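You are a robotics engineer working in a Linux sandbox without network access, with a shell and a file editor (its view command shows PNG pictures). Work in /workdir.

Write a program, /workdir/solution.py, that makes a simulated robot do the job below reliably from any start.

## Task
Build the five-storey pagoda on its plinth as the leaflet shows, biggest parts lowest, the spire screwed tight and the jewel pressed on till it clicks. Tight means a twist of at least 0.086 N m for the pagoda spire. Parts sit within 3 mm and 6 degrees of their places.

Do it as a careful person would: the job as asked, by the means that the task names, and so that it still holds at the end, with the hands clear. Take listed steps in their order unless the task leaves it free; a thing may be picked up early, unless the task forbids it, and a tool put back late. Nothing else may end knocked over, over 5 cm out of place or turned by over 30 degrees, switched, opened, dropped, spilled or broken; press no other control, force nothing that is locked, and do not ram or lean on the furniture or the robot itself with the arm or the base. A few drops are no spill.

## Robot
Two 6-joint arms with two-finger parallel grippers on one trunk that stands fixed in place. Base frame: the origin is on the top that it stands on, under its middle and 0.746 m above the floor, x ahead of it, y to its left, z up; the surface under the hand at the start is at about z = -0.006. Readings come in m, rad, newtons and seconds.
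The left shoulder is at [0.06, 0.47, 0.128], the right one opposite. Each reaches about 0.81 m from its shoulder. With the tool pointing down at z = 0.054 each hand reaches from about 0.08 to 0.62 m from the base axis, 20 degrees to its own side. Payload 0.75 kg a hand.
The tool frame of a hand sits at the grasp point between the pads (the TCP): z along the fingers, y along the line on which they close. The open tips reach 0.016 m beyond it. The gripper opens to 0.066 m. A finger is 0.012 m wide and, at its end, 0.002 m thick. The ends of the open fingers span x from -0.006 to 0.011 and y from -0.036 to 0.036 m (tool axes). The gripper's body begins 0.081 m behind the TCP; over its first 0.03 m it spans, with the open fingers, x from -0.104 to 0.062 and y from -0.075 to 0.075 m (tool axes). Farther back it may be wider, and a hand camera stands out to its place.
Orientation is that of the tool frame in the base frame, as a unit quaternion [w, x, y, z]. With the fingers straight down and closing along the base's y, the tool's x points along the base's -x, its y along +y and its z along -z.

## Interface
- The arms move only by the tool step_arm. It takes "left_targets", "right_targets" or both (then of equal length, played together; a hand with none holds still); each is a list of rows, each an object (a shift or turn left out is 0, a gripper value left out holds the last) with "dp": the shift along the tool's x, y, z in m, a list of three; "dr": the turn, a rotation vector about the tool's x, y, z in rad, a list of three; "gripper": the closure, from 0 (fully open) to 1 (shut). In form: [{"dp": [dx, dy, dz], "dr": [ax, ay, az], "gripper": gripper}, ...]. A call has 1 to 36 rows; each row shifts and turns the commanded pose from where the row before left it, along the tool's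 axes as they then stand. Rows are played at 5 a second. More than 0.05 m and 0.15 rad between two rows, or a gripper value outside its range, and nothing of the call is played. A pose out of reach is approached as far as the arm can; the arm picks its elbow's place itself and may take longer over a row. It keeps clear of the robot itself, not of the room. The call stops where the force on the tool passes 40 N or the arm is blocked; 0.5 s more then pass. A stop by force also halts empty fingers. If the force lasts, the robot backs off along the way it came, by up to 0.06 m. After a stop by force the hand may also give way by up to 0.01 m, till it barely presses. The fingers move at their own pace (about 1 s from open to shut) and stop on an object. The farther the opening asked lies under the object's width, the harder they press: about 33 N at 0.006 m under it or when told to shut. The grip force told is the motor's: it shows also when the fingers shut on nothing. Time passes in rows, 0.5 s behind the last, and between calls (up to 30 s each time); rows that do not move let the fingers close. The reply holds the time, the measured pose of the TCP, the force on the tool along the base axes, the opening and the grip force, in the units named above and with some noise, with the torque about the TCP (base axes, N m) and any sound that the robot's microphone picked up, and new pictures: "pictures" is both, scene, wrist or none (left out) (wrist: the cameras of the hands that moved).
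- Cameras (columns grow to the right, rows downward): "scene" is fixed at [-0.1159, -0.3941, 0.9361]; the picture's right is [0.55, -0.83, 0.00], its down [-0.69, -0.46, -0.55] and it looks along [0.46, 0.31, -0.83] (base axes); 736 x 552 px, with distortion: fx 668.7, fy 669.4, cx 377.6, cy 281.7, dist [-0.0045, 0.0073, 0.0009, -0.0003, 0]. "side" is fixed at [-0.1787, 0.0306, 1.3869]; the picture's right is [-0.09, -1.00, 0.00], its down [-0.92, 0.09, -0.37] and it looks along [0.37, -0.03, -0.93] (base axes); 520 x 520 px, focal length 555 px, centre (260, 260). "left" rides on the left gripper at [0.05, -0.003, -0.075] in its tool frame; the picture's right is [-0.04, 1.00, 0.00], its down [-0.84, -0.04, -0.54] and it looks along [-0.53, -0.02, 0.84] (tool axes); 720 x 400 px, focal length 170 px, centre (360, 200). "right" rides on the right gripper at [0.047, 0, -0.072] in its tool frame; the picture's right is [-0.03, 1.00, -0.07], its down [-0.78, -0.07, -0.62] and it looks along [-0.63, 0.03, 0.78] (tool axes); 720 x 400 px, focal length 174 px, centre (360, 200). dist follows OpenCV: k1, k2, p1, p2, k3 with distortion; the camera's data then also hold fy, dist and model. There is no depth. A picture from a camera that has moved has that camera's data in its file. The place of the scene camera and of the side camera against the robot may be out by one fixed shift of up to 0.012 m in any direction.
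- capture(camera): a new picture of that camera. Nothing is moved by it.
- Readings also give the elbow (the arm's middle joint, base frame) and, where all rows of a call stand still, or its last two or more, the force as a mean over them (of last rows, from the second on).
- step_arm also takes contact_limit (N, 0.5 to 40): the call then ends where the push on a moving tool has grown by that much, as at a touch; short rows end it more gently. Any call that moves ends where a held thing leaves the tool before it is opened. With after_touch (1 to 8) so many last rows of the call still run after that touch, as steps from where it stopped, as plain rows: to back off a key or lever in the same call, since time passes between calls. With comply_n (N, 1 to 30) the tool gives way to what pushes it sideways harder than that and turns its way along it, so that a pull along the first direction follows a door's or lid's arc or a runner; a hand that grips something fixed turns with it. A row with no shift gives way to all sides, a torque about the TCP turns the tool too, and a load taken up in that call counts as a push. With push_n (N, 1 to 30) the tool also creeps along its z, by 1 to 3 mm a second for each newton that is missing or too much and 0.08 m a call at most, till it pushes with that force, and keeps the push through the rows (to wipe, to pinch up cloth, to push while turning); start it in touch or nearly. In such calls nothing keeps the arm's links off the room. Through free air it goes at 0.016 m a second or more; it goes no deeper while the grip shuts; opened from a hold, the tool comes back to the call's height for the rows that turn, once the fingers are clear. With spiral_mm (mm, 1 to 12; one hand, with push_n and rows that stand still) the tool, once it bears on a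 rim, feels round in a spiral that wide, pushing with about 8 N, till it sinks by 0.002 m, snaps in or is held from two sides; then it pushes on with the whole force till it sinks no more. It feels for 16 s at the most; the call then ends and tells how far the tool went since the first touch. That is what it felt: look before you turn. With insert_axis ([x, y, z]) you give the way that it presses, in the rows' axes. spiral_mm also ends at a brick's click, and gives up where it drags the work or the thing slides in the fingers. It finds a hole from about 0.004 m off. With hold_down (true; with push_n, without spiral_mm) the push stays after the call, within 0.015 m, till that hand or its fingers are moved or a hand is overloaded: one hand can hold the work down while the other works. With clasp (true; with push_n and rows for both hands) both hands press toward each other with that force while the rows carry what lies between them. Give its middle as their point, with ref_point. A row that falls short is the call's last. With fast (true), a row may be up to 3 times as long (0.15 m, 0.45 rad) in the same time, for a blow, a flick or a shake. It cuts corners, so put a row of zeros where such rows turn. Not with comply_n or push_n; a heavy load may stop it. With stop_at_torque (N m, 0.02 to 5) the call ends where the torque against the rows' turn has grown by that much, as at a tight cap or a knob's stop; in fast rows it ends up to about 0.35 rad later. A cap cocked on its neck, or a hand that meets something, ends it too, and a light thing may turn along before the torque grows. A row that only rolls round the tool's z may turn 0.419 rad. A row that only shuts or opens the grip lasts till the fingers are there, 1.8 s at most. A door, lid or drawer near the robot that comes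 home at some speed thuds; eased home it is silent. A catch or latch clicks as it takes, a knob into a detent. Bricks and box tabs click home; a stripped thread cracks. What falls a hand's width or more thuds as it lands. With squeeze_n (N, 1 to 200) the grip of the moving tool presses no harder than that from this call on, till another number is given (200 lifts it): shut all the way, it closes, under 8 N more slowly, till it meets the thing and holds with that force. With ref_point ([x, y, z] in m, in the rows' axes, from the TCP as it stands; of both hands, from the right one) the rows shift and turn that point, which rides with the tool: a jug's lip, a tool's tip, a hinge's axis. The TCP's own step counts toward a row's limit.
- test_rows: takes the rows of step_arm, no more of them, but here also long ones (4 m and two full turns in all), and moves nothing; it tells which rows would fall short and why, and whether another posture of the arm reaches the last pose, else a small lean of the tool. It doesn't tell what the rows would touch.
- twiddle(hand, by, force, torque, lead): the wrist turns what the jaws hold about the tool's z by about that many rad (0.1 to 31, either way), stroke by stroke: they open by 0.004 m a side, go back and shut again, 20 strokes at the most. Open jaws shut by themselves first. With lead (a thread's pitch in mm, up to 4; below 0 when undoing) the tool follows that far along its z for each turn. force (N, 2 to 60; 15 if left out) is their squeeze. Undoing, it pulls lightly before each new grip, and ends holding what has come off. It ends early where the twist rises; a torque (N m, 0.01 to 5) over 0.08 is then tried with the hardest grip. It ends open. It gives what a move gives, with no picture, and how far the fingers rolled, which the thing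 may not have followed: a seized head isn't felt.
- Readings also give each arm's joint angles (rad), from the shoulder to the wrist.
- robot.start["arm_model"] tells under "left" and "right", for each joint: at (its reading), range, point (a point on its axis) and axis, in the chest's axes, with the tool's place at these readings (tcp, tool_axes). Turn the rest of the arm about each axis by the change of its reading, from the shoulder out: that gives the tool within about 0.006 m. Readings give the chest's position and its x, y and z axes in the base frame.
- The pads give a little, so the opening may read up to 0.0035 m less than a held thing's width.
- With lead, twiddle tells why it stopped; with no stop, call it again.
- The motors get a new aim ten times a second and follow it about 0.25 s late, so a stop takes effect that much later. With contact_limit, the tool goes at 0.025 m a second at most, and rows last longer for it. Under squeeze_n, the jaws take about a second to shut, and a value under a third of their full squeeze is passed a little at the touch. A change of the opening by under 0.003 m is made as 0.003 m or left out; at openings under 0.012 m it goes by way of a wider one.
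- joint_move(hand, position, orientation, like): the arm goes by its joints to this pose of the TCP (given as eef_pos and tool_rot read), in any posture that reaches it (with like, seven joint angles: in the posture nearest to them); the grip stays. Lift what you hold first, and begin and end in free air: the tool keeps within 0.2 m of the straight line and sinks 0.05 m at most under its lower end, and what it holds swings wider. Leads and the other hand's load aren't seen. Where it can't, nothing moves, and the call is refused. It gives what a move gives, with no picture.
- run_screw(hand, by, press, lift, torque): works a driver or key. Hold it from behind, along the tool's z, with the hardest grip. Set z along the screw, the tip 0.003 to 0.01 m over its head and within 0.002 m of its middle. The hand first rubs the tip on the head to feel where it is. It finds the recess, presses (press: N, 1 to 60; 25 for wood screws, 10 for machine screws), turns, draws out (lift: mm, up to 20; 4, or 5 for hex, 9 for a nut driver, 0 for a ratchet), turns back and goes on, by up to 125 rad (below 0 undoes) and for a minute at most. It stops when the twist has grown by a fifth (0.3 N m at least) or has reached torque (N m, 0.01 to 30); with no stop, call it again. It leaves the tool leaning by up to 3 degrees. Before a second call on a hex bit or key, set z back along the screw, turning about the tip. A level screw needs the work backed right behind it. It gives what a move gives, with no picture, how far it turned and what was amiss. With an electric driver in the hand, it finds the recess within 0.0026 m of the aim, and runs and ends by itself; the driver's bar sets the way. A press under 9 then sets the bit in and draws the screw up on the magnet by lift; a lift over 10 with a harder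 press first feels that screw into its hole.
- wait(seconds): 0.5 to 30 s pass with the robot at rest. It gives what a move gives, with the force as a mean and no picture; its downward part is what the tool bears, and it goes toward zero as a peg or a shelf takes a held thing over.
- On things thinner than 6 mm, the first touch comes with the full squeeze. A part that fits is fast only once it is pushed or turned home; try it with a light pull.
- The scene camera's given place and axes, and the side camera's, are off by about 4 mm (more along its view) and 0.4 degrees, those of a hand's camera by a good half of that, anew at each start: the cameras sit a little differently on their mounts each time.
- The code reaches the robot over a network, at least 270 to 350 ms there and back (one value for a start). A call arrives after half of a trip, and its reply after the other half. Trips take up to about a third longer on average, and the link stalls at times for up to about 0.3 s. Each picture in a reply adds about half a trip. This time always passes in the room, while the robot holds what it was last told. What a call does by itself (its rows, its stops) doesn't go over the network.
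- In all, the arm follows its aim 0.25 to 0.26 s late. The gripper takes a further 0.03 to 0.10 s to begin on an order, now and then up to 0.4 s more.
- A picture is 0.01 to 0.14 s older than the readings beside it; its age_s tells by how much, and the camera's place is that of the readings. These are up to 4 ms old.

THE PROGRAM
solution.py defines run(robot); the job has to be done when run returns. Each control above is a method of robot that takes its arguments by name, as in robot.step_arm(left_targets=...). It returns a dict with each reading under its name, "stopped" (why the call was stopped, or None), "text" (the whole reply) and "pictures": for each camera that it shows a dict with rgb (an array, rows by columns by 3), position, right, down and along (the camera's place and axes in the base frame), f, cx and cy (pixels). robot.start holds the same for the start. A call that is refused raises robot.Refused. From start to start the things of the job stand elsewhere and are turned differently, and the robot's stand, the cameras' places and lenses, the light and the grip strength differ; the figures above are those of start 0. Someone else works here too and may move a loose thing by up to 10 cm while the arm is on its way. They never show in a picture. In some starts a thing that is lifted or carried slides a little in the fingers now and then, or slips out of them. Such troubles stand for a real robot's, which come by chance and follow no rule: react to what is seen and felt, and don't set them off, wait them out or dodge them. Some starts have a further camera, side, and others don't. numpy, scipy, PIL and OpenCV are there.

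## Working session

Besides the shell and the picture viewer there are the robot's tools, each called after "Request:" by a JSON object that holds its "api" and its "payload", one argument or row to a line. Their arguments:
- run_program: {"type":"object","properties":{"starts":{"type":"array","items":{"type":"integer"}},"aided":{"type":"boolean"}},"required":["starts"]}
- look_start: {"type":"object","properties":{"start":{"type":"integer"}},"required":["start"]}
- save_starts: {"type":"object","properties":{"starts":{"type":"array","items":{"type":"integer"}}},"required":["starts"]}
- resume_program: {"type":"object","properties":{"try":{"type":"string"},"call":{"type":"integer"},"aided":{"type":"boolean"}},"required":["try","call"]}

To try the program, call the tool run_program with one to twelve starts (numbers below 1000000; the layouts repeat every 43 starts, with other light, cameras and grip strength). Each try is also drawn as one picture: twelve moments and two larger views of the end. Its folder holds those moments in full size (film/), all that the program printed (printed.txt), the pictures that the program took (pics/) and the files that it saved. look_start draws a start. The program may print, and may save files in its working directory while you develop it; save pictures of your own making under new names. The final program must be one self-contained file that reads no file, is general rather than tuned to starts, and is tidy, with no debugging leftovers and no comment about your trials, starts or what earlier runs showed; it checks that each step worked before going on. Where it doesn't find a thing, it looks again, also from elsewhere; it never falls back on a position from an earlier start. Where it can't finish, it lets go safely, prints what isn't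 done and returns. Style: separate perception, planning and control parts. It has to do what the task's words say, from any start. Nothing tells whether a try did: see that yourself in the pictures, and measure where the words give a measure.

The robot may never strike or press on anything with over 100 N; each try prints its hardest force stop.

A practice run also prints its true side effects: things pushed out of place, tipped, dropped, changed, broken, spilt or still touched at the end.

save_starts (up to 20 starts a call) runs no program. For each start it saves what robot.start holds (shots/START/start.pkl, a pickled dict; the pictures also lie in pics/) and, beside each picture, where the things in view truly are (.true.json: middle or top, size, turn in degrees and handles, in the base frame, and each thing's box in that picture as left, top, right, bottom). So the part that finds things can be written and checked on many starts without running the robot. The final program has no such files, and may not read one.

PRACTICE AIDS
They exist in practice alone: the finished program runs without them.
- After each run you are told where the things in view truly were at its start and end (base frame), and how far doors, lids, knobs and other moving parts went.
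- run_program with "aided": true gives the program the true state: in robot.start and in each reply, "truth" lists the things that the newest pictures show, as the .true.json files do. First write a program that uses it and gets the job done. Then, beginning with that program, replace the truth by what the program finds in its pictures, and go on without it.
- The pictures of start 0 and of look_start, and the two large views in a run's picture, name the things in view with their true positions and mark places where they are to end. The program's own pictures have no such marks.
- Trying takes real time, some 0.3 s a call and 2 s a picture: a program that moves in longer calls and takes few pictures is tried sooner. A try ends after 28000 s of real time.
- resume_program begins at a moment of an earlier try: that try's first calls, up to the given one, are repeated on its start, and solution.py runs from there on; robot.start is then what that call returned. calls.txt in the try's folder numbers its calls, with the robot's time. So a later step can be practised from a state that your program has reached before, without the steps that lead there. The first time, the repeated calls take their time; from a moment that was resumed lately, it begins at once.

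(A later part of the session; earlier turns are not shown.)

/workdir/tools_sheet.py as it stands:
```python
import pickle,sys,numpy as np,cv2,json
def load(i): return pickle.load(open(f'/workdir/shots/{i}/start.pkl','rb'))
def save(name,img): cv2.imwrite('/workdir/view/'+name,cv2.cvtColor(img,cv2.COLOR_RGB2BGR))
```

View /workdir/view/leaf.png

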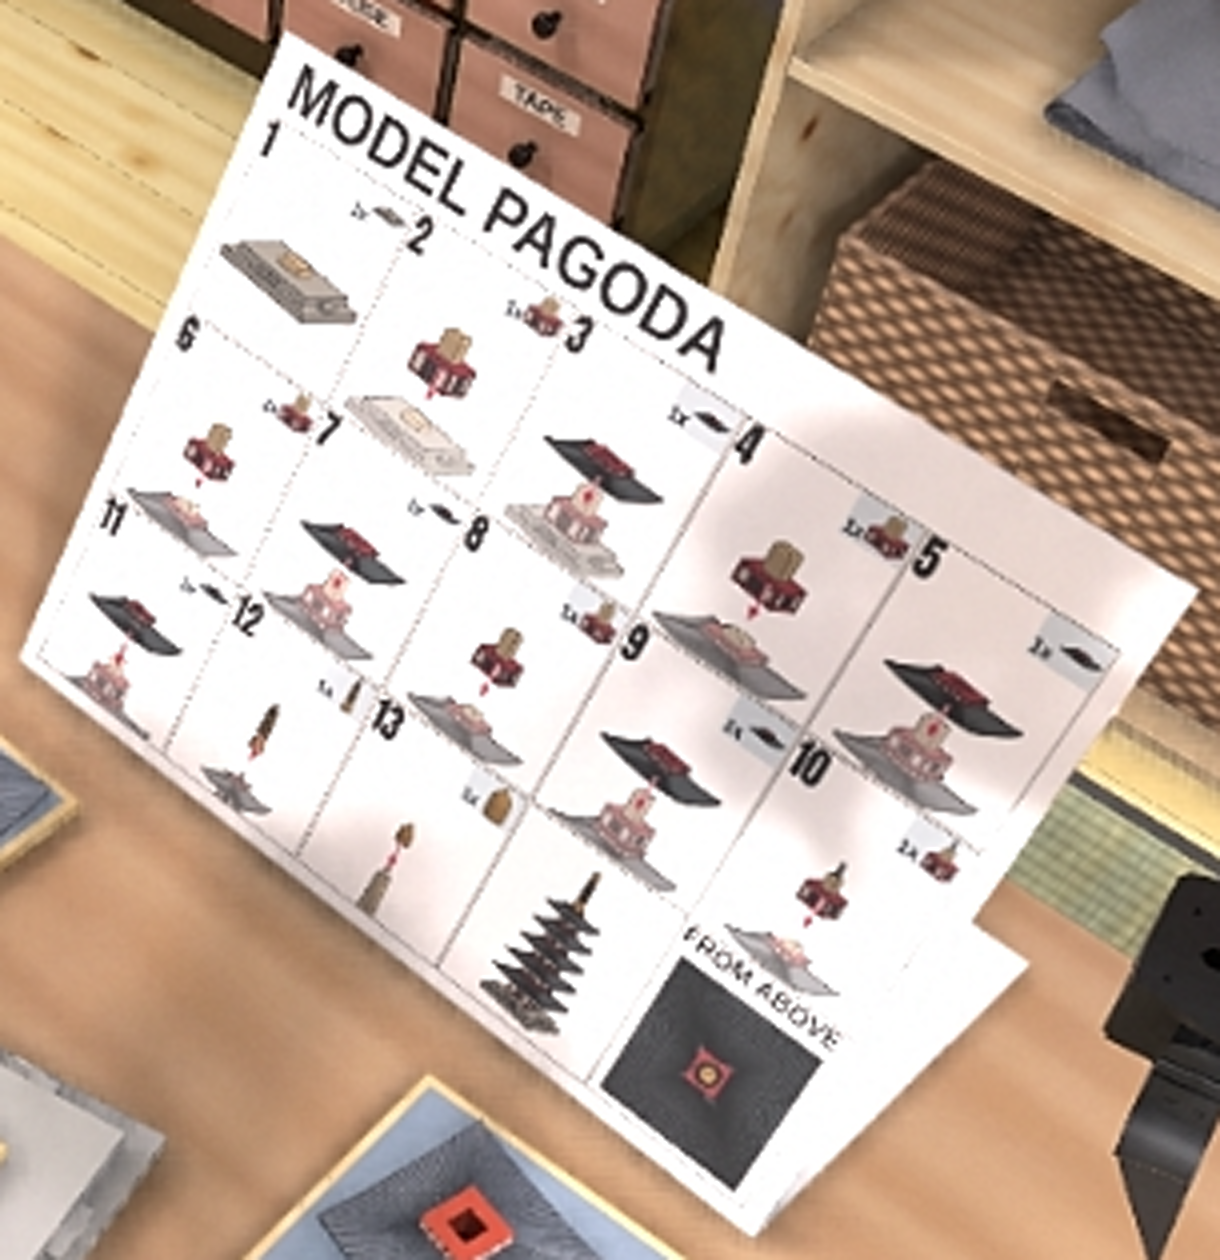

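View /workdir/view/parts.png

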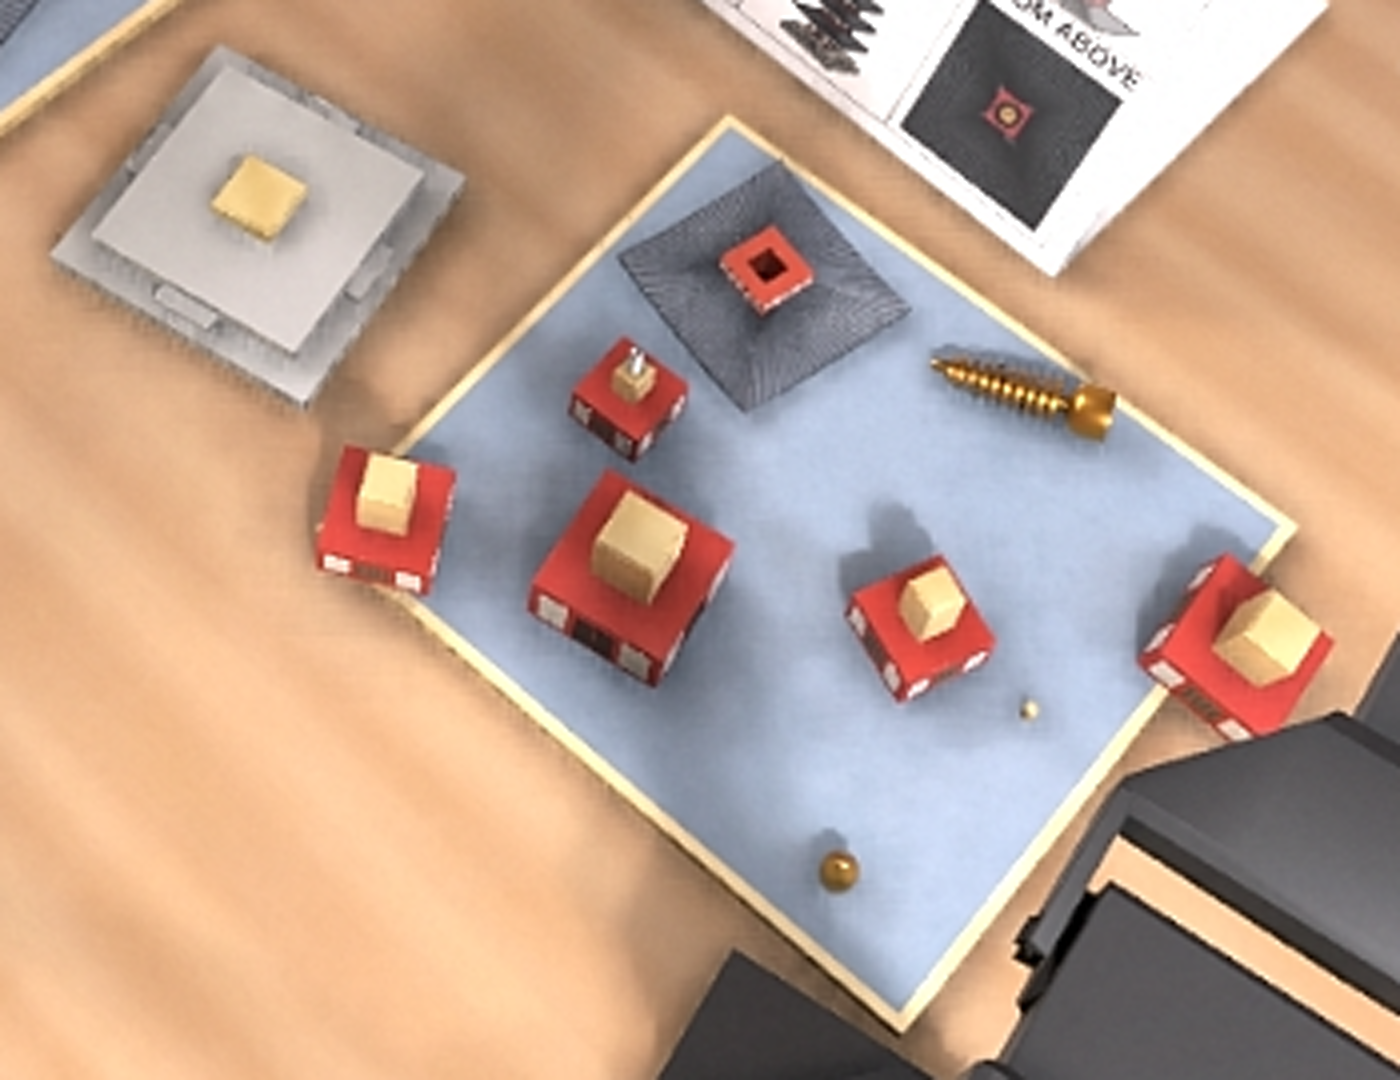

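View /workdir/view/sheet.png

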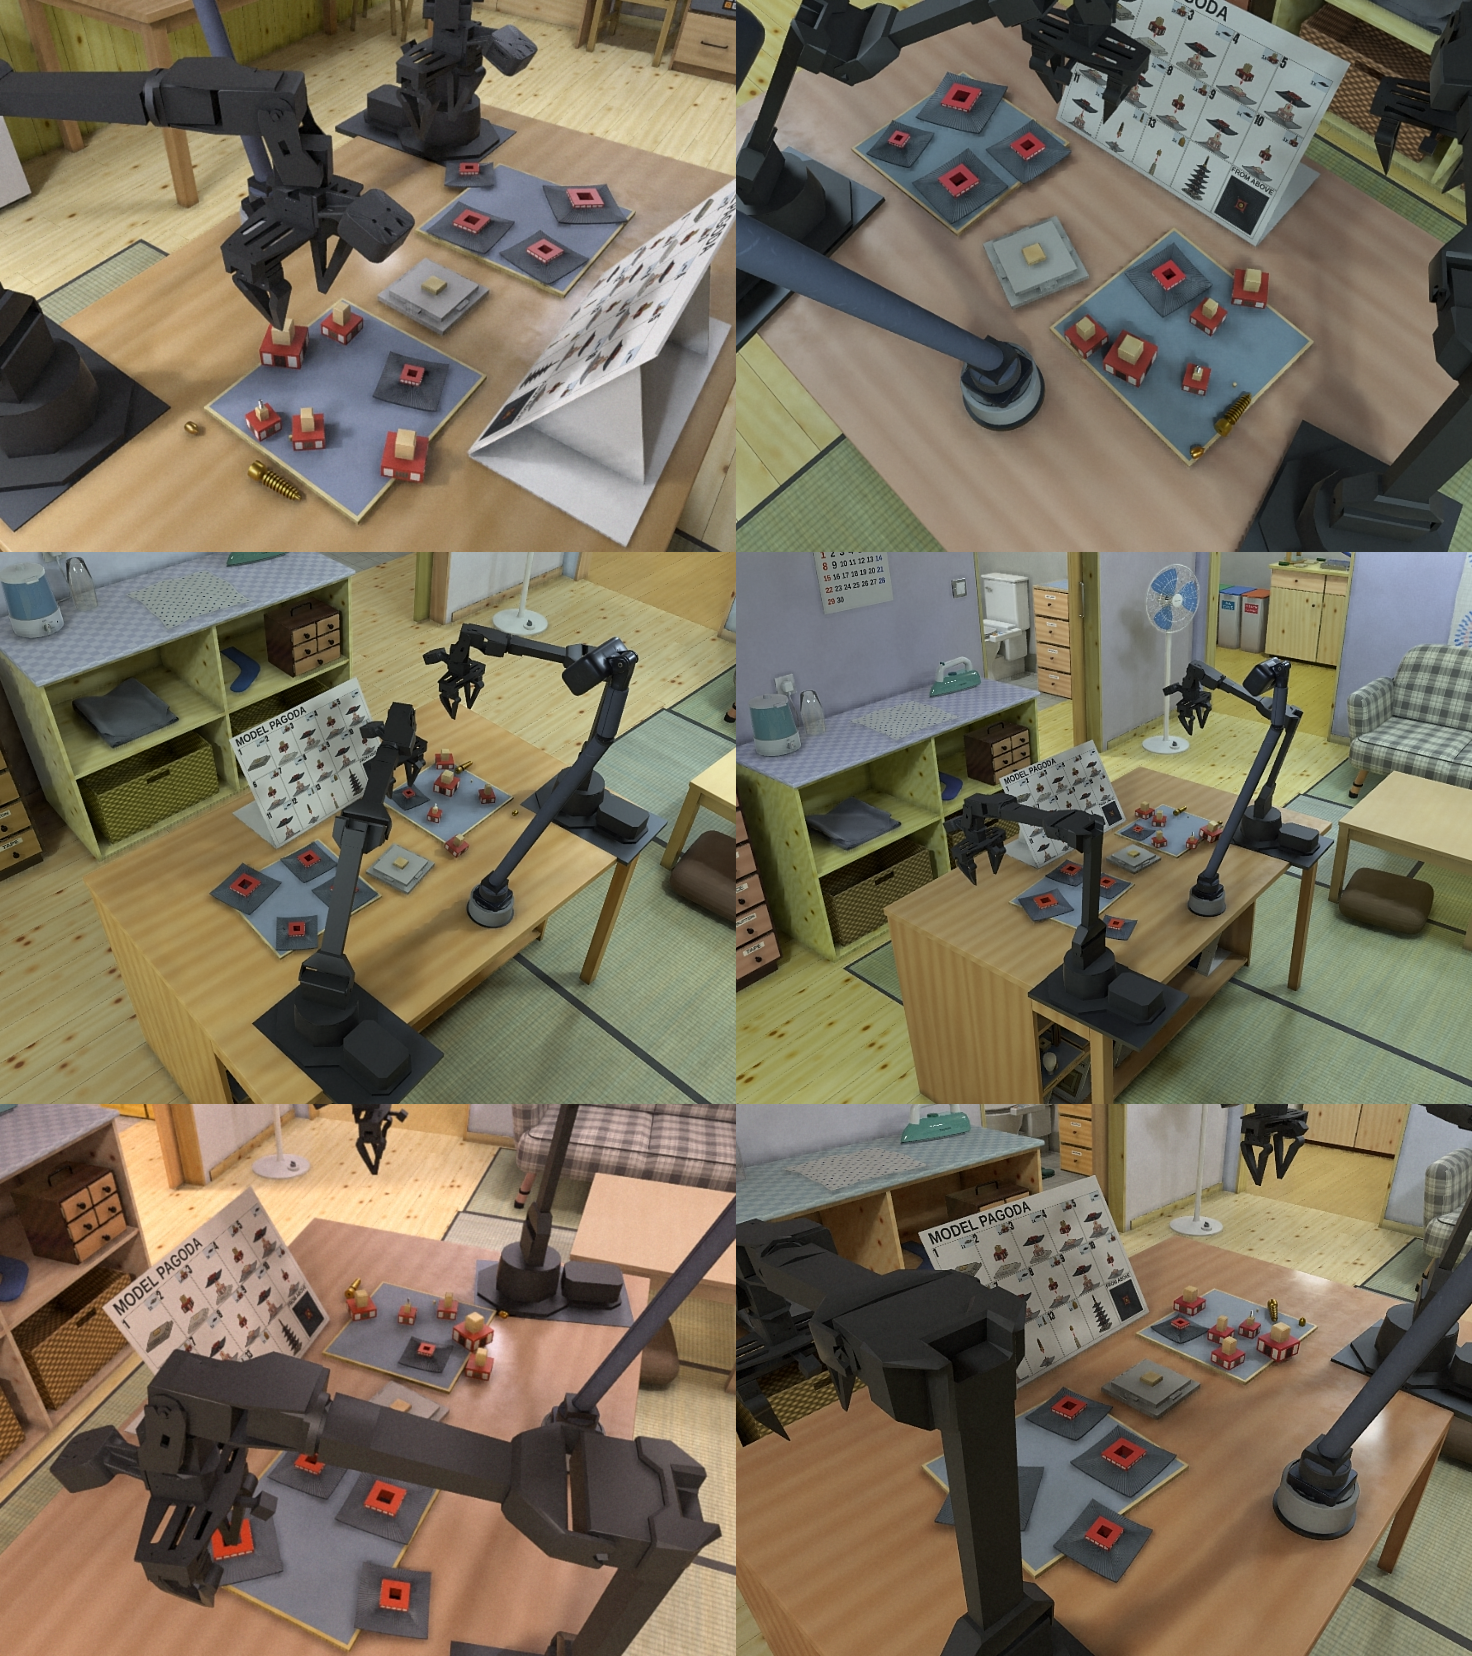

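Request:
{"api": "save_starts", "payload": {
  "starts": [40,41,42,43,44,45,100,1000,5000,77777]
}}

```text
shots/40: start.pkl, pics/000_scene.true.json, pics/000_right.true.json, pics/000_left.true.json, pics/000_side.true.json
shots/41: start.pkl, pics/000_scene.true.json, pics/000_right.true.json, pics/000_left.true.json, pics/000_side.true.json
shots/42: start.pkl, pics/000_scene.true.json, pics/000_right.true.json, pics/000_left.true.json, pics/000_side.true.json
shots/43: start.pkl, pics/000_scene.true.json, pics/000_right.true.json, pics/000_left.true.json, pics/000_side.true.json
shots/44: start.pkl, pics/000_scene.true.json, pics/000_right.true.json, pics/000_left.true.json, pics/000_side.true.json
shots/45: start.pkl, pics/000_scene.true.json, pics/000_right.true.json, pics/000_left.true.json, pics/000_side.true.json
shots/100: start.pkl, pics/000_scene.true.json, pics/000_right.true.json, pics/000_left.true.json, pics/000_side.true.json
shots/1000: start.pkl, pics/000_scene.true.json, pics/000_right.true.json, pics/000_left.true.json, pics/000_side.true.json
shots/5000: start.pkl, pics/000_scene.true.json, pics/000_right.true.json, pics/000_left.true.json, pics/000_side.true.json
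shots/77777: start.pkl, pics/000_scene.true.json, pics/000_right.true.json, pics/000_left.true.json, pics/000_side.true.json
```

```bash
cd /workdir; cat >> tools_sheet.py <<'E'
import glob
def truth(i):
    d={}
    for f in glob.glob(f'/workdir/shots/{i}/pics/*.true.json'):
        for t in json.load(open(f))['things']: d[t['name']]=t
    return d
E
python3 -c "
from tools_sheet import *
import collections
T=[truth(i) for i in range(40)]
names=collections.Counter(n for t in T for n in t); print(names)
for n in ['pagoda plinth','pagoda spire','spire jewel']:
    print(n)
    for i,t in enumerate(T):
        if n in t: x=t[n]; print(i,x['centre'],x['size'],x['yaw'],x['tilt'],x['foot_top_z'], {k:v for k,v in x.items() if k not in ('name','centre','size','yaw','tilt','foot_top_z','box')})
for n in names:
    c=np.array([t[n]['centre'] for t in T if n in t]); s=np.array([t[n]['size'] for t in T if n in t]); print(n,c.min(0),c.max(0),s.min(0),s.max(0),[t[n]['tilt'] for t in T if n in t and t[n]['tilt']])
"
```

```text
Counter({'pagoda plinth': 40, 'biggest pagoda storey': 40, 'biggest pagoda roof': 40, 'big pagoda storey': 40, 'big pagoda roof': 40, 'medium pagoda storey': 40, 'medium pagoda roof': 40, 'small pagoda storey': 40, 'small pagoda roof': 40, 'smallest pagoda storey': 40, 'smallest pagoda roof': 40, 'pagoda spire': 40, 'spire jewel': 40, 'storey board': 40, 'roof board': 40, 'pagoda leaflet': 35})
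pagoda plinth
0 [0.313, -0.065, 0.008] [0.121, 0.121, 0.029] -89.0 0 [-0.006, 0.022] {}
1 [0.317, 0.02, 0.012] [0.121, 0.121, 0.029] 87.0 0 [-0.002, 0.026] {}
2 [0.194, 0.084, 0.005] [0.123, 0.123, 0.029] 147.0 0 [-0.01, 0.02] {}
3 [0.239, 0.046, 0.014] [0.123, 0.123, 0.029] 8.0 0 [-0.001, 0.029] {}
4 [0.315, -0.093, 0.012] [0.124, 0.124, 0.03] -99.0 0 [-0.003, 0.027] {}
5 [0.281, -0.029, 0.013] [0.125, 0.125, 0.03] -118.0 0 [-0.002, 0.028] {}
6 [0.345, -0.055, 0.009] [0.123, 0.123, 0.029] -87.0 0 [-0.006, 0.023] {}
7 [0.232, 0.068, 0.014] [0.123, 0.123, 0.029] -5.0 0 [-0.001, 0.028] {}
8 [0.232, 0.07, 0.011] [0.122, 0.122, 0.029] -48.0 0 [-0.004, 0.025] {}
9 [0.339, -0.007, 0.009] [0.123, 0.123, 0.029] -85.0 0 [-0.005, 0.024] {}
10 [0.22, 0.025, 0.011] [0.129, 0.129, 0.031] 104.0 0 [-0.005, 0.026] {}
11 [0.329, -0.017, 0.009] [0.128, 0.128, 0.03] -74.0 0 [-0.006, 0.025] {}
12 [0.315, -0.015, 0.006] [0.127, 0.127, 0.03] 16.0 0 [-0.009, 0.021] {}
13 [0.284, -0.019, 0.009] [0.126, 0.126, 0.03] 20.0 0 [-0.006, 0.024] {}
14 [0.287, 0.112, 0.014] [0.122, 0.122, 0.029] -74.0 0 [-0.001, 0.028] {}
15 [0.277, -0.063, 0.01] [0.125, 0.125, 0.03] 121.0 0 [-0.005, 0.024] {}
16 [0.283, -0.034, 0.012] [0.126, 0.126, 0.03] 93.0 0 [-0.003, 0.027] {}
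17 [0.355, 0.072, 0.014] [0.123, 0.123, 0.029] 65.0 0 [-0.001, 0.029] {}
18 [0.255, 0.043, 0.012] [0.12, 0.12, 0.029] -18.0 0 [-0.003, 0.026] {}
19 [0.337, 0.045, 0.008] [0.122, 0.122, 0.029] -40.0 0 [-0.007, 0.022] {}
20 [0.383, 0.018, 0.008] [0.127, 0.127, 0.03] 75.0 0 [-0.008, 0.023] {}
21 [0.266, 0.024, 0.009] [0.12, 0.12, 0.029] -93.0 0 [-0.005, 0.024] {}
22 [0.347, 0.097, 0.015] [0.124, 0.124, 0.03] -85.0 0 [0.0, 0.029] {}
23 [0.187, 0.065, 0.006] [0.125, 0.125, 0.03] 79.0 0 [-0.009, 0.02] {}
24 [0.317, 0.058, 0.006] [0.121, 0.121, 0.029] -94.0 0 [-0.008, 0.021] {}
25 [0.268, -0.023, 0.009] [0.127, 0.127, 0.03] -78.0 0 [-0.006, 0.024] {}
26 [0.362, 0.039, 0.012] [0.123, 0.123, 0.029] -107.0 0 [-0.003, 0.027] {}
27 [0.271, 0.026, 0.005] [0.121, 0.121, 0.029] -84.0 0 [-0.01, 0.019] {}
28 [0.26, -0.011, 0.011] [0.121, 0.121, 0.029] -98.0 0 [-0.004, 0.025] {}
29 [0.339, -0.002, 0.015] [0.127, 0.127, 0.03] -163.0 0 [0.0, 0.03] {}
30 [0.378, 0.052, 0.009] [0.128, 0.128, 0.031] 12.0 0 [-0.006, 0.024] {}
31 [0.304, 0.106, 0.006] [0.126, 0.126, 0.03] -89.0 0 [-0.009, 0.021] {}
32 [0.314, 0.062, 0.005] [0.122, 0.122, 0.029] -109.0 0 [-0.01, 0.019] {}
33 [0.376, -0.05, 0.013] [0.12, 0.12, 0.029] -101.0 0 [-0.001, 0.028] {}
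34 [0.304, 0.018, 0.007] [0.124, 0.124, 0.03] 120.0 0 [-0.008, 0.022] {}
35 [0.271, 0.092, 0.011] [0.125, 0.125, 0.03] 81.0 0 [-0.004, 0.026] {}
36 [0.249, 0.074, 0.005] [0.121, 0.121, 0.029] 76.0 0 [-0.009, 0.019] {}
37 [0.303, 0.002, 0.005] [0.122, 0.122, 0.029] -14.0 0 [-0.01, 0.019] {}
38 [0.312, 0.071, 0.005] [0.12, 0.12, 0.029] -100.0 0 [-0.009, 0.02] {}
39 [0.244, 0.046, 0.008] [0.121, 0.121, 0.029] -174.0 0 [-0.006, 0.022] {}
pagoda spire
0 [0.41, -0.352, 0.009] [0.02, 0.02, 0.068] -177.0 94 [-0.007, 0.025] {}
1 [0.355, -0.365, 0.006] [0.021, 0.021, 0.069] -77.0 94 [-0.01, 0.021] {}
2 [0.129, -0.283, 0.007] [0.021, 0.021, 0.07] -10.0 95 [-0.007, 0.02] {}
3 [0.369, -0.377, 0.015] [0.021, 0.021, 0.069] -172.0 94 [-0.001, 0.031] {}
4 [0.36, -0.453, 0.013] [0.021, 0.021, 0.07] -11.0 94 [-0.003, 0.029] {}
5 [0.426, -0.411, 0.007] [0.021, 0.021, 0.071] 169.0 94 [-0.01, 0.023] {}
6 [0.334, -0.427, 0.01] [0.021, 0.021, 0.069] 127.0 95 [-0.003, 0.023] {}
7 [0.37, -0.248, 0.015] [0.021, 0.021, 0.07] -64.0 95 [0.002, 0.029] {}
8 [0.299, -0.307, 0.012] [0.021, 0.021, 0.069] 1.0 94 [-0.004, 0.027] {}
9 [0.362, -0.37, 0.01] [0.021, 0.021, 0.069] 70.0 94 [-0.005, 0.025] {}
10 [0.456, -0.31, 0.012] [0.022, 0.022, 0.073] 51.0 95 [-0.002, 0.026] {}
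11 [0.381, -0.407, 0.007] [0.022, 0.022, 0.072] 24.0 85 [-0.01, 0.024] {}
12 [0.516, -0.321, 0.007] [0.021, 0.021, 0.072] -160.0 94 [-0.009, 0.024] {}
13 [0.463, -0.385, 0.011] [0.021, 0.021, 0.071] 161.0 95 [-0.003, 0.025] {}
14 [0.412, -0.284, 0.015] [0.021, 0.021, 0.069] 105.0 94 [-0.001, 0.03] {}
15 [0.352, -0.401, 0.011] [0.021, 0.021, 0.071] 123.0 94 [-0.006, 0.027] {}
16 [0.385, -0.392, 0.013] [0.021, 0.021, 0.071] 93.0 94 [-0.003, 0.029] {}
17 [0.444, -0.18, 0.015] [0.021, 0.021, 0.07] 175.0 95 [0.002, 0.029] {}
18 [0.323, -0.29, 0.039] [0.02, 0.02, 0.068] 44.0 0 [0.005, 0.073] {}
19 [0.311, -0.367, 0.001] [0.021, 0.021, 0.069] 77.0 94 [-0.014, 0.017] {}
20 [0.314, -0.374, 0.002] [0.022, 0.022, 0.072] 133.0 90 [-0.012, 0.017] {}
21 [0.308, -0.334, 0.01] [0.02, 0.02, 0.068] 107.0 94 [-0.005, 0.026] {}
22 [0.361, -0.319, 0.008] [0.021, 0.021, 0.07] -76.0 94 [-0.008, 0.024] {}
23 [0.195, -0.361, -0.001] [0.021, 0.021, 0.071] -147.0 94 [-0.017, 0.015] {}
24 [0.247, -0.316, 0.0] [0.02, 0.02, 0.068] -108.0 94 [-0.016, 0.015] {}
25 [0.419, -0.398, 0.008] [0.022, 0.022, 0.072] -30.0 107 [-0.015, 0.031] {}
26 [0.382, -0.39, 0.006] [0.021, 0.021, 0.069] -23.0 95 [-0.007, 0.019] {}
27 [0.415, -0.336, 0.003] [0.02, 0.02, 0.068] -139.0 106 [-0.018, 0.024] {}
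28 [0.391, -0.416, 0.004] [0.021, 0.021, 0.069] -100.0 94 [-0.011, 0.02] {}
29 [0.189, -0.338, 0.016] [0.021, 0.021, 0.072] 145.0 94 [-0.001, 0.032] {}
30 [0.545, -0.271, 0.003] [0.022, 0.022, 0.073] 94.0 95 [-0.011, 0.016] {}
31 [0.347, -0.289, 0.0] [0.021, 0.021, 0.071] -87.0 94 [-0.017, 0.016] {}
32 [0.334, -0.353, -0.001] [0.021, 0.021, 0.069] -17.0 95 [-0.014, 0.012] {}
33 [0.467, -0.393, 0.007] [0.02, 0.02, 0.068] -176.0 94 [-0.008, 0.023] {}
34 [0.374, -0.344, 0.008] [0.021, 0.021, 0.07] 140.0 94 [-0.008, 0.024] {}
35 [0.428, -0.295, 0.012] [0.021, 0.021, 0.071] 31.0 94 [-0.004, 0.028] {}
36 [0.136, -0.323, 0.006] [0.02, 0.02, 0.068] -175.0 81 [-0.011, 0.022] {}
37 [0.256, -0.372, 0.006] [0.021, 0.021, 0.069] 107.0 95 [-0.007, 0.019] {}
38 [0.489, -0.107, 0.006] [0.02, 0.02, 0.068] -74.0 96 [-0.01, 0.022] {}
39 [0.266, -0.342, 0.006] [0.02, 0.02, 0.068] -151.0 85 [-0.01, 0.023] {}
spire jewel
0 [0.208, -0.38, 0.01] [0.013, 0.013, 0.018] 172.0 0 [0.001, 0.019] {}
1 [0.219, -0.37, 0.004] [0.013, 0.013, 0.018] 94.0 90 [-0.004, 0.012] {}
2 [0.057, -0.265, 0.005] [0.013, 0.013, 0.018] -31.0 90 [-0.002, 0.011] {}
3 [0.153, -0.322, 0.006] [0.013, 0.013, 0.018] 86.0 90 [-0.001, 0.013] {}
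4 [0.202, -0.449, 0.011] [0.013, 0.013, 0.019] 151.0 90 [0.003, 0.019] {}
5 [0.107, -0.36, 0.005] [0.013, 0.013, 0.019] -126.0 90 [-0.004, 0.013] {}
6 [0.27, -0.434, 0.011] [0.013, 0.013, 0.018] 89.0 0 [0.002, 0.02] {}
7 [0.182, -0.301, 0.013] [0.013, 0.013, 0.018] 88.0 90 [0.007, 0.02] {}
8 [0.2, -0.325, 0.002] [0.013, 0.013, 0.018] -71.0 90 [-0.006, 0.01] {}
9 [0.274, -0.403, 0.001] [0.013, 0.013, 0.018] -111.0 90 [-0.005, 0.008] {}
10 [0.209, -0.365, 0.002] [0.014, 0.014, 0.019] -84.0 90 [-0.005, 0.009] {}
11 [0.308, -0.417, 0.001] [0.014, 0.014, 0.019] 162.0 90 [-0.006, 0.008] {}
12 [0.352, -0.373, 0.008] [0.014, 0.014, 0.019] -119.0 0 [-0.001, 0.018] {}
13 [0.251, -0.395, 0.009] [0.014, 0.014, 0.019] 172.0 90 [0.002, 0.016] {}
14 [0.152, -0.271, 0.006] [0.013, 0.013, 0.018] -52.0 90 [-0.001, 0.012] {}
15 [0.289, -0.443, 0.009] [0.013, 0.013, 0.019] 129.0 90 [0.001, 0.017] {}
16 [0.166, -0.362, 0.003] [0.014, 0.014, 0.019] 136.0 90 [-0.005, 0.012] {}
17 [0.206, -0.316, 0.006] [0.013, 0.013, 0.018] -24.0 90 [-0.001, 0.013] {}
18 [0.144, -0.299, 0.004] [0.013, 0.013, 0.018] 137.0 90 [-0.003, 0.01] {}
19 [0.081, -0.237, 0.0] [0.013, 0.013, 0.018] 24.0 90 [-0.007, 0.006] {}
20 [0.245, -0.326, 0.007] [0.014, 0.014, 0.019] 130.0 90 [-0.002, 0.015] {}
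21 [0.06, -0.314, 0.001] [0.013, 0.013, 0.018] 107.0 90 [-0.005, 0.008] {}
22 [0.203, -0.303, 0.007] [0.013, 0.013, 0.019] 131.0 90 [0.0, 0.013] {}
23 [0.152, -0.329, -0.003] [0.014, 0.014, 0.019] 92.0 90 [-0.009, 0.004] {}
24 [0.118, -0.265, -0.002] [0.013, 0.013, 0.018] 145.0 90 [-0.008, 0.005] {}
25 [0.352, -0.403, 0.008] [0.014, 0.014, 0.019] 22.0 90 [0.0, 0.017] {}
26 [0.132, -0.337, 0.004] [0.013, 0.013, 0.018] 3.0 90 [-0.003, 0.011] {}
27 [0.213, -0.328, 0.004] [0.013, 0.013, 0.018] -165.0 90 [-0.004, 0.012] {}
28 [0.295, -0.423, 0.003] [0.013, 0.013, 0.018] 84.0 90 [-0.005, 0.011] {}
29 [0.125, -0.36, 0.006] [0.014, 0.014, 0.019] -133.0 90 [-0.002, 0.014] {}
30 [0.252, -0.314, 0.011] [0.014, 0.014, 0.019] 2.0 0 [0.002, 0.021] {}
31 [0.207, -0.262, -0.002] [0.014, 0.014, 0.019] -149.0 90 [-0.009, 0.005] {}
32 [0.163, -0.277, -0.003] [0.013, 0.013, 0.018] -71.0 90 [-0.01, 0.003] {}
33 [0.182, -0.404, 0.006] [0.013, 0.013, 0.018] 174.0 90 [-0.001, 0.012] {}
34 [0.21, -0.324, 0.006] [0.013, 0.013, 0.019] 89.0 90 [-0.002, 0.014] {}
35 [0.179, -0.3, 0.003] [0.013, 0.013, 0.019] 91.0 90 [-0.004, 0.009] {}
36 [0.019, -0.289, -0.003] [0.013, 0.013, 0.018] 125.0 90 [-0.009, 0.004] {}
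37 [0.015, -0.327, -0.003] [0.013, 0.013, 0.018] -15.0 90 [-0.01, 0.003] {}
38 [0.182, -0.285, -0.003] [0.013, 0.013, 0.018] -95.0 90 [-0.009, 0.004] {}
39 [0.071, -0.323, 0.0] [0.013, 0.013, 0.018] -37.0 90 [-0.006, 0.007] {}
pagoda plinth [ 0.187 -0.093  0.005] [0.383 0.112 0.015] [0.12  0.12  0.029] [0.129 0.129 0.031] []
biggest pagoda storey [ 0.052 -0.386  0.022] [ 0.445 -0.091  0.036] [0.054 0.054 0.054] [0.058 0.058 0.059] [11, 9, 8, 7, 12, 8, 10, 9, 9]
biggest pagoda roof [0.244 0.158 0.007] [0.491 0.422 0.018] [0.118 0.118 0.018] [0.127 0.127 0.02 ] []
big pagoda storey [ 0.094 -0.465  0.02 ] [ 0.528 -0.043  0.032] [0.048 0.048 0.047] [0.052 0.052 0.051] [13, 10, 10]
big pagoda roof [0.176 0.077 0.007] [0.508 0.411 0.018] [0.109 0.109 0.018] [0.117 0.117 0.02 ] []
medium pagoda storey [ 0.112 -0.337  0.018] [ 0.445 -0.055  0.032] [0.042 0.042 0.047] [0.046 0.046 0.051] [11, 13, 10, 13, 10, 9]
medium pagoda roof [ 0.146 -0.209  0.007] [0.467 0.418 0.018] [0.1   0.1   0.018] [0.108 0.108 0.02 ] [5]
small pagoda storey [ 0.16  -0.363  0.021] [ 0.437 -0.057  0.032] [0.037 0.037 0.047] [0.04  0.04  0.051] []
small pagoda roof [-0.005 -0.168  0.004] [0.466 0.43  0.018] [0.091 0.091 0.018] [0.098 0.098 0.02 ] [5, 6, 6, 5, 6, 4, 5, 5, 4, 5]
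smallest pagoda storey [ 0.143 -0.393  0.015] [ 0.431 -0.153  0.034] [0.031 0.031 0.05 ] [0.034 0.034 0.054] []
smallest pagoda roof [ 0.186 -0.247  0.007] [0.46  0.414 0.018] [0.081 0.081 0.018] [0.088 0.088 0.02 ] []
pagoda spire [ 0.129 -0.453 -0.001] [ 0.545 -0.107  0.039] [0.02  0.02  0.068] [0.022 0.022 0.073] [94, 94, 95, 94, 94, 94, 95, 95, 94, 94, 95, 85, 94, 95, 94, 94, 94, 95, 94, 90, 94, 94, 94, 94, 107, 95, 106, 94, 94, 95, 94, 95, 94, 94, 94, 81, 95, 96, 85]
spire jewel [ 0.015 -0.449 -0.003] [ 0.352 -0.237  0.013] [0.013 0.013 0.018] [0.014 0.014 0.019] [90, 90, 90, 90, 90, 90, 90, 90, 90, 90, 90, 90, 90, 90, 90, 90, 90, 90, 90, 90, 90, 90, 90, 90, 90, 90, 90, 90, 90, 90, 90, 90, 90, 90, 90, 90]
storey board [ 0.187 -0.326 -0.002] [ 0.404 -0.13   0.007] [0.268 0.249 0.015] [0.289 0.269 0.016] []
roof board [ 0.23   0.17  -0.006] [0.423 0.358 0.004] [0.271 0.25  0.007] [0.312 0.289 0.009] []
pagoda leaflet [ 0.509 -0.106  0.123] [0.661 0.144 0.132] [0.42  0.193 0.265] [0.42  0.193 0.265] []
```

```bash
cd /workdir; python3 -c "
from tools_sheet import *
ims=[load(i)['pictures']['side']['rgb'] for i in range(1,10)]
save('sheet.png',np.vstack([np.hstack(ims[i:i+3]) for i in (0,3,6)]))
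for i in list(range(0,43,4))+[43,44,45,100,1000,5000,77777]:
    s=load(i); p=s['pictures'].get('side')
    t=truth(i)
    print(i,p and (p['position'],p['along'],p['f'],p['rgb'].shape), s['pictures']['scene']['position'], t['pagoda plinth']['centre'],t['pagoda plinth']['size'],t['spire jewel']['centre'],t['spire jewel']['tilt'])
for i in [1,2,14,11,12,33]:
    s=load(i); t=truth(i); print(i,s['pictures']['scene']['position'],t['pagoda plinth']['centre'],t['pagoda plinth']['size'],t['spire jewel']['centre'])
"
```

```text
0 (array([-0.1787,  0.0306,  1.3869]), array([ 0.3716, -0.0347, -0.9277]), 555.1, (520, 520, 3)) [-0.1159 -0.3941  0.9361] [0.313, -0.065, 0.008] [0.121, 0.121, 0.029] [0.208, -0.38, 0.01] 0
4 (array([-0.0281,  0.1734,  1.0824]), array([ 0.3407, -0.1493, -0.9282]), 438.7, (520, 520, 3)) [-0.8385  1.616   1.2183] [0.315, -0.093, 0.012] [0.124, 0.124, 0.03] [0.202, -0.449, 0.011] 90
8 (array([-0.0867, -0.1452,  1.3771]), array([ 0.2763,  0.1424, -0.9505]), 714.3, (520, 520, 3)) [-0.2598 -0.3781  0.7957] [0.232, 0.07, 0.011] [0.122, 0.122, 0.029] [0.2, -0.325, 0.002] 90
12 (array([0.0344, 0.1365, 1.0721]), array([ 0.34  , -0.1479, -0.9287]), 475.6, (520, 520, 3)) [0.8311 0.5042 0.7928] [0.315, -0.015, 0.006] [0.127, 0.127, 0.03] [0.352, -0.373, 0.008] 0
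16 (array([-0.0661,  0.0167,  1.0592]), array([ 0.3497, -0.0342, -0.9363]), 402.1, (520, 520, 3)) [-0.2934  1.2165  1.2237] [0.283, -0.034, 0.012] [0.126, 0.126, 0.03] [0.166, -0.362, 0.003] 90
20 (array([-0.1821, -0.0318,  1.347 ]), array([ 0.3858,  0.0149, -0.9225]), 714.3, (520, 520, 3)) [-0.2623 -0.5546  0.6311] [0.383, 0.018, 0.008] [0.127, 0.127, 0.03] [0.245, -0.326, 0.007] 90
24 (array([-0.1373,  0.1729,  1.3629]), array([ 0.3212, -0.0933, -0.9424]), 714.3, (520, 520, 3)) [-0.072  -0.3718  0.906 ] [0.317, 0.058, 0.006] [0.121, 0.121, 0.029] [0.118, -0.265, -0.002] 90
28 (array([-0.0053, -0.0561,  1.0749]), array([ 0.2749,  0.0162, -0.9613]), 580.1, (520, 520, 3)) [-0.2771  0.5538  1.193 ] [0.26, -0.011, 0.011] [0.121, 0.121, 0.029] [0.295, -0.423, 0.003] 90
32 (array([0.1057, 0.3625, 1.0336]), array([ 0.2221, -0.2774, -0.9347]), 557.4, (520, 520, 3)) [-0.2026 -0.4793  0.7452] [0.314, 0.062, 0.005] [0.122, 0.122, 0.029] [0.163, -0.277, -0.003] 90
36 (array([-0.1359,  0.1608,  1.3712]), array([ 0.3053, -0.1047, -0.9465]), 714.3, (520, 520, 3)) [-0.2802 -0.4139  0.7758] [0.249, 0.074, 0.005] [0.121, 0.121, 0.029] [0.019, -0.289, -0.003] 90
40 (array([-0.191 ,  0.2441,  1.3542]), array([ 0.3894, -0.2113, -0.8965]), 604.9, (520, 520, 3)) [ 0.7667 -0.312   0.8895] [0.357, 0.037, 0.008] [0.128, 0.128, 0.031] [0.136, -0.303, 0.008] 90
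43 (array([-0.0428,  0.1148,  1.0573]), array([ 0.3556, -0.0994, -0.9293]), 394.9, (520, 520, 3)) [-0.3852 -0.4232  0.683 ] [0.313, -0.065, 0.008] [0.121, 0.121, 0.029] [0.208, -0.381, 0.01] 0
44 (array([-0.088 , -0.0195,  1.4208]), array([ 0.2676,  0.0262, -0.9632]), 714.3, (520, 520, 3)) [ 0.6959 -0.4419  0.8638] [0.317, 0.02, 0.012] [0.121, 0.121, 0.029] [0.219, -0.37, 0.004] 90
45 (array([-0.1303,  0.185 ,  1.0393]), array([ 0.3461, -0.1006, -0.9328]), 564.3, (520, 520, 3)) [-0.3002 -0.5068  0.6671] [0.194, 0.084, 0.005] [0.123, 0.123, 0.029] [0.057, -0.265, 0.005] 90
100 (array([0.0662, 0.336 , 1.0434]), array([ 0.1322, -0.2113, -0.9684]), 505.0, (520, 520, 3)) [0.9691 0.1086 0.7548] [0.287, 0.112, 0.014] [0.122, 0.122, 0.029] [0.152, -0.271, 0.006] 90
1000 (array([0.0203, 0.0312, 1.0994]), array([ 0.2672,  0.0177, -0.9635]), 419.8, (520, 520, 3)) [-0.5325  1.1277  1.1601] [0.329, -0.017, 0.009] [0.128, 0.128, 0.03] [0.308, -0.417, 0.001] 90
5000 (array([-0.1624,  0.2492,  1.3596]), array([ 0.3687, -0.1702, -0.9138]), 643.4, (520, 520, 3)) [0.8576 0.533  0.7441] [0.315, -0.015, 0.006] [0.127, 0.127, 0.03] [0.352, -0.373, 0.008] 0
77777 (array([0.168 , 0.7208, 0.7193]), array([ 0.1577, -0.733 , -0.6617]), 575.2, (520, 520, 3)) [ 0.8195 -0.4338  0.779 ] [0.376, -0.05, 0.013] [0.12, 0.12, 0.029] [0.182, -0.404, 0.006] 90
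1 [ 0.6962 -0.6413  0.6634] [0.317, 0.02, 0.012] [0.121, 0.121, 0.029] [0.219, -0.37, 0.004]
2 [-0.2208 -0.3257  0.8733] [0.194, 0.084, 0.005] [0.123, 0.123, 0.029] [0.057, -0.265, 0.005]
14 [-0.359   1.0008  0.7978] [0.287, 0.112, 0.014] [0.122, 0.122, 0.029] [0.152, -0.271, 0.006]
11 [-0.0668  0.47    0.9326] [0.329, -0.017, 0.009] [0.128, 0.128, 0.03] [0.308, -0.417, 0.001]
12 [0.8311 0.5042 0.7928] [0.315, -0.015, 0.006] [0.127, 0.127, 0.03] [0.352, -0.373, 0.008]
33 [0.8139 0.2235 0.8769] [0.376, -0.05, 0.013] [0.12, 0.12, 0.029] [0.182, -0.404, 0.006]
```

View /workdir/view/sheet.png

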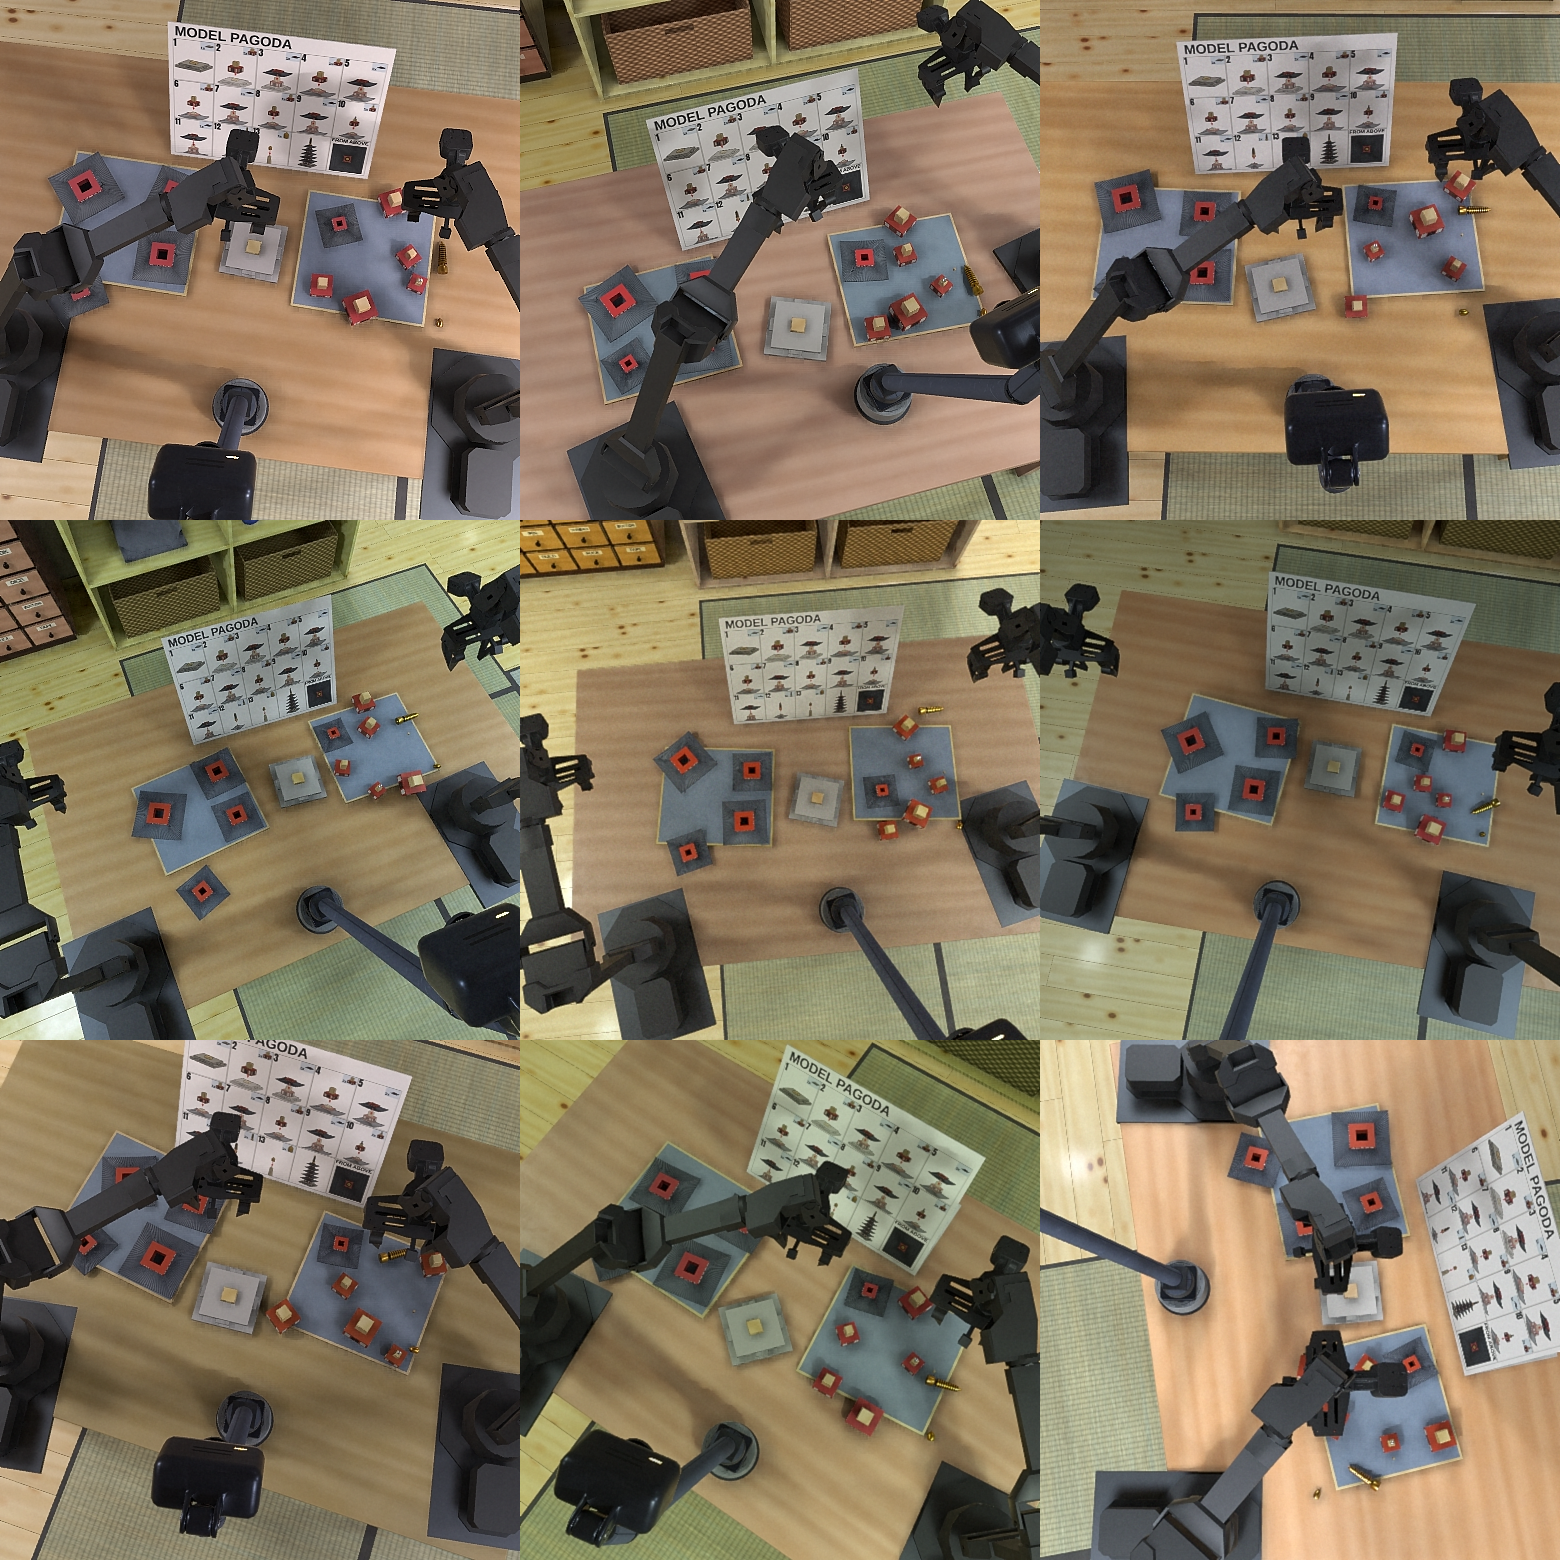

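```bash
cd /workdir; cat > solution.py <<'E'
import numpy as np, pickle, time, os, sys
from scipy.spatial.transform import Rotation as Rot
LOG=[]
def pose(r,h):
    q=r[h+'_tool_rot']; return np.array(r[h+'_eef_pos']),Rot.from_quat([q[1],q[2],q[3],q[0]]).as_matrix()
def rows(p0,R0,p1,R1,g=None,step=0.04,turn=0.12):
    rv=Rot.from_matrix(R0.T@R1).as_rotvec()
    n=max(1,int(np.ceil(max(np.linalg.norm(p1-p0)/step,np.linalg.norm(rv)/turn))))
    out=[]
    for i in range(n):
        R=R0@Rot.from_rotvec(rv*i/n).as_matrix()
        d={'dp':list(R.T@(p1-p0)/n),'dr':list(rv/n)}
        if g is not None: d['gripper']=g
        out.append(d)
    return out
DOWN=np.diag([-1.,1,-1])
def run(robot):
    print(os.getcwd(),sys.version,os.cpu_count(),[m for m in dir(robot) if not m.startswith('_')])
    r=robot.start
    print(r.get('truth'))
    def show(tag,r,h='right'):
        p,R=pose(r,h); print(tag,r['time_s'],p,np.degrees(Rot.from_matrix(R@DOWN.T).as_rotvec()).round(2),r[h+'_ft_force'],r[h+'_wrist_torque'],r[h+'_finger_gap'],r['stopped'])
    p,R=pose(r,'right')
    t=np.array([0.258,-0.268,0.15])
    t0=time.time()
    r=robot.step_arm(right_targets=rows(p,R,t,DOWN),pictures='wrist'); print(time.time()-t0); print(r['text']); print(list(r)); LOG.append(r)
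    for i in range(3):
        r=robot.step_arm(right_targets=[{}]); show('zero',r)
    for i in range(6):
        r=robot.step_arm(right_targets=[{'dp':[0.001,0,0]}]); show('x+1',r)
    for i in range(6):
        r=robot.step_arm(right_targets=[{'dp':[-0.001,0,0]}]); show('x-1',r)
    for i in range(6):
        r=robot.step_arm(right_targets=[{'dp':[0,0.001,0]}]); show('y+1',r)
    for i in range(6):
        r=robot.step_arm(right_targets=[{'dp':[0,-0.001,0]}]); show('y-1',r)
    for i in range(6):
        r=robot.step_arm(right_targets=[{'dp':[0,0,0.001]}]); show('z+1',r)
    for i in range(6):
        r=robot.step_arm(right_targets=[{'dp':[0,0,-0.001]}]); show('z-1',r)
    r=robot.wait(seconds=2); show('wait',r); print(r['text'])
    r=robot.step_arm(right_targets=[{'dp':[0,0,0.02]}]*3,pictures='wrist'); show('down',r); LOG.append(r)
    t0=time.time();r=robot.capture(camera='right'); print(time.time()-t0, list(r), r['text']); LOG.append(r)
    r=robot.test_rows(right_targets=[{'dp':[-0.5,0,0.0]}]); print(r)
    r=robot.step_arm(right_targets=[{'gripper':1}],pictures='wrist'); show('shut',r); LOG.append(r)
    r=robot.step_arm(right_targets=[{'gripper':0.5}],pictures='wrist'); show('half',r); LOG.append(r)
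    r=robot.step_arm(right_targets=[{'gripper':0.}]); show('open',r)
    for t in ([0.322,-0.23,0.085],[0.398,-0.247,0.06],[0.41,-0.352,0.05],[0.3,-0.35,0.1],[0.208,-0.38,0.1],[0.208,-0.38,0.04]):
        p,R=pose(r,'right')
        r=robot.step_arm(right_targets=rows(p,R,np.array(t),DOWN),pictures='wrist'); show(str(t),r); LOG.append(r)
    pickle.dump(LOG,open('log.pkl','wb'))
E
```

```text
(no output)
```

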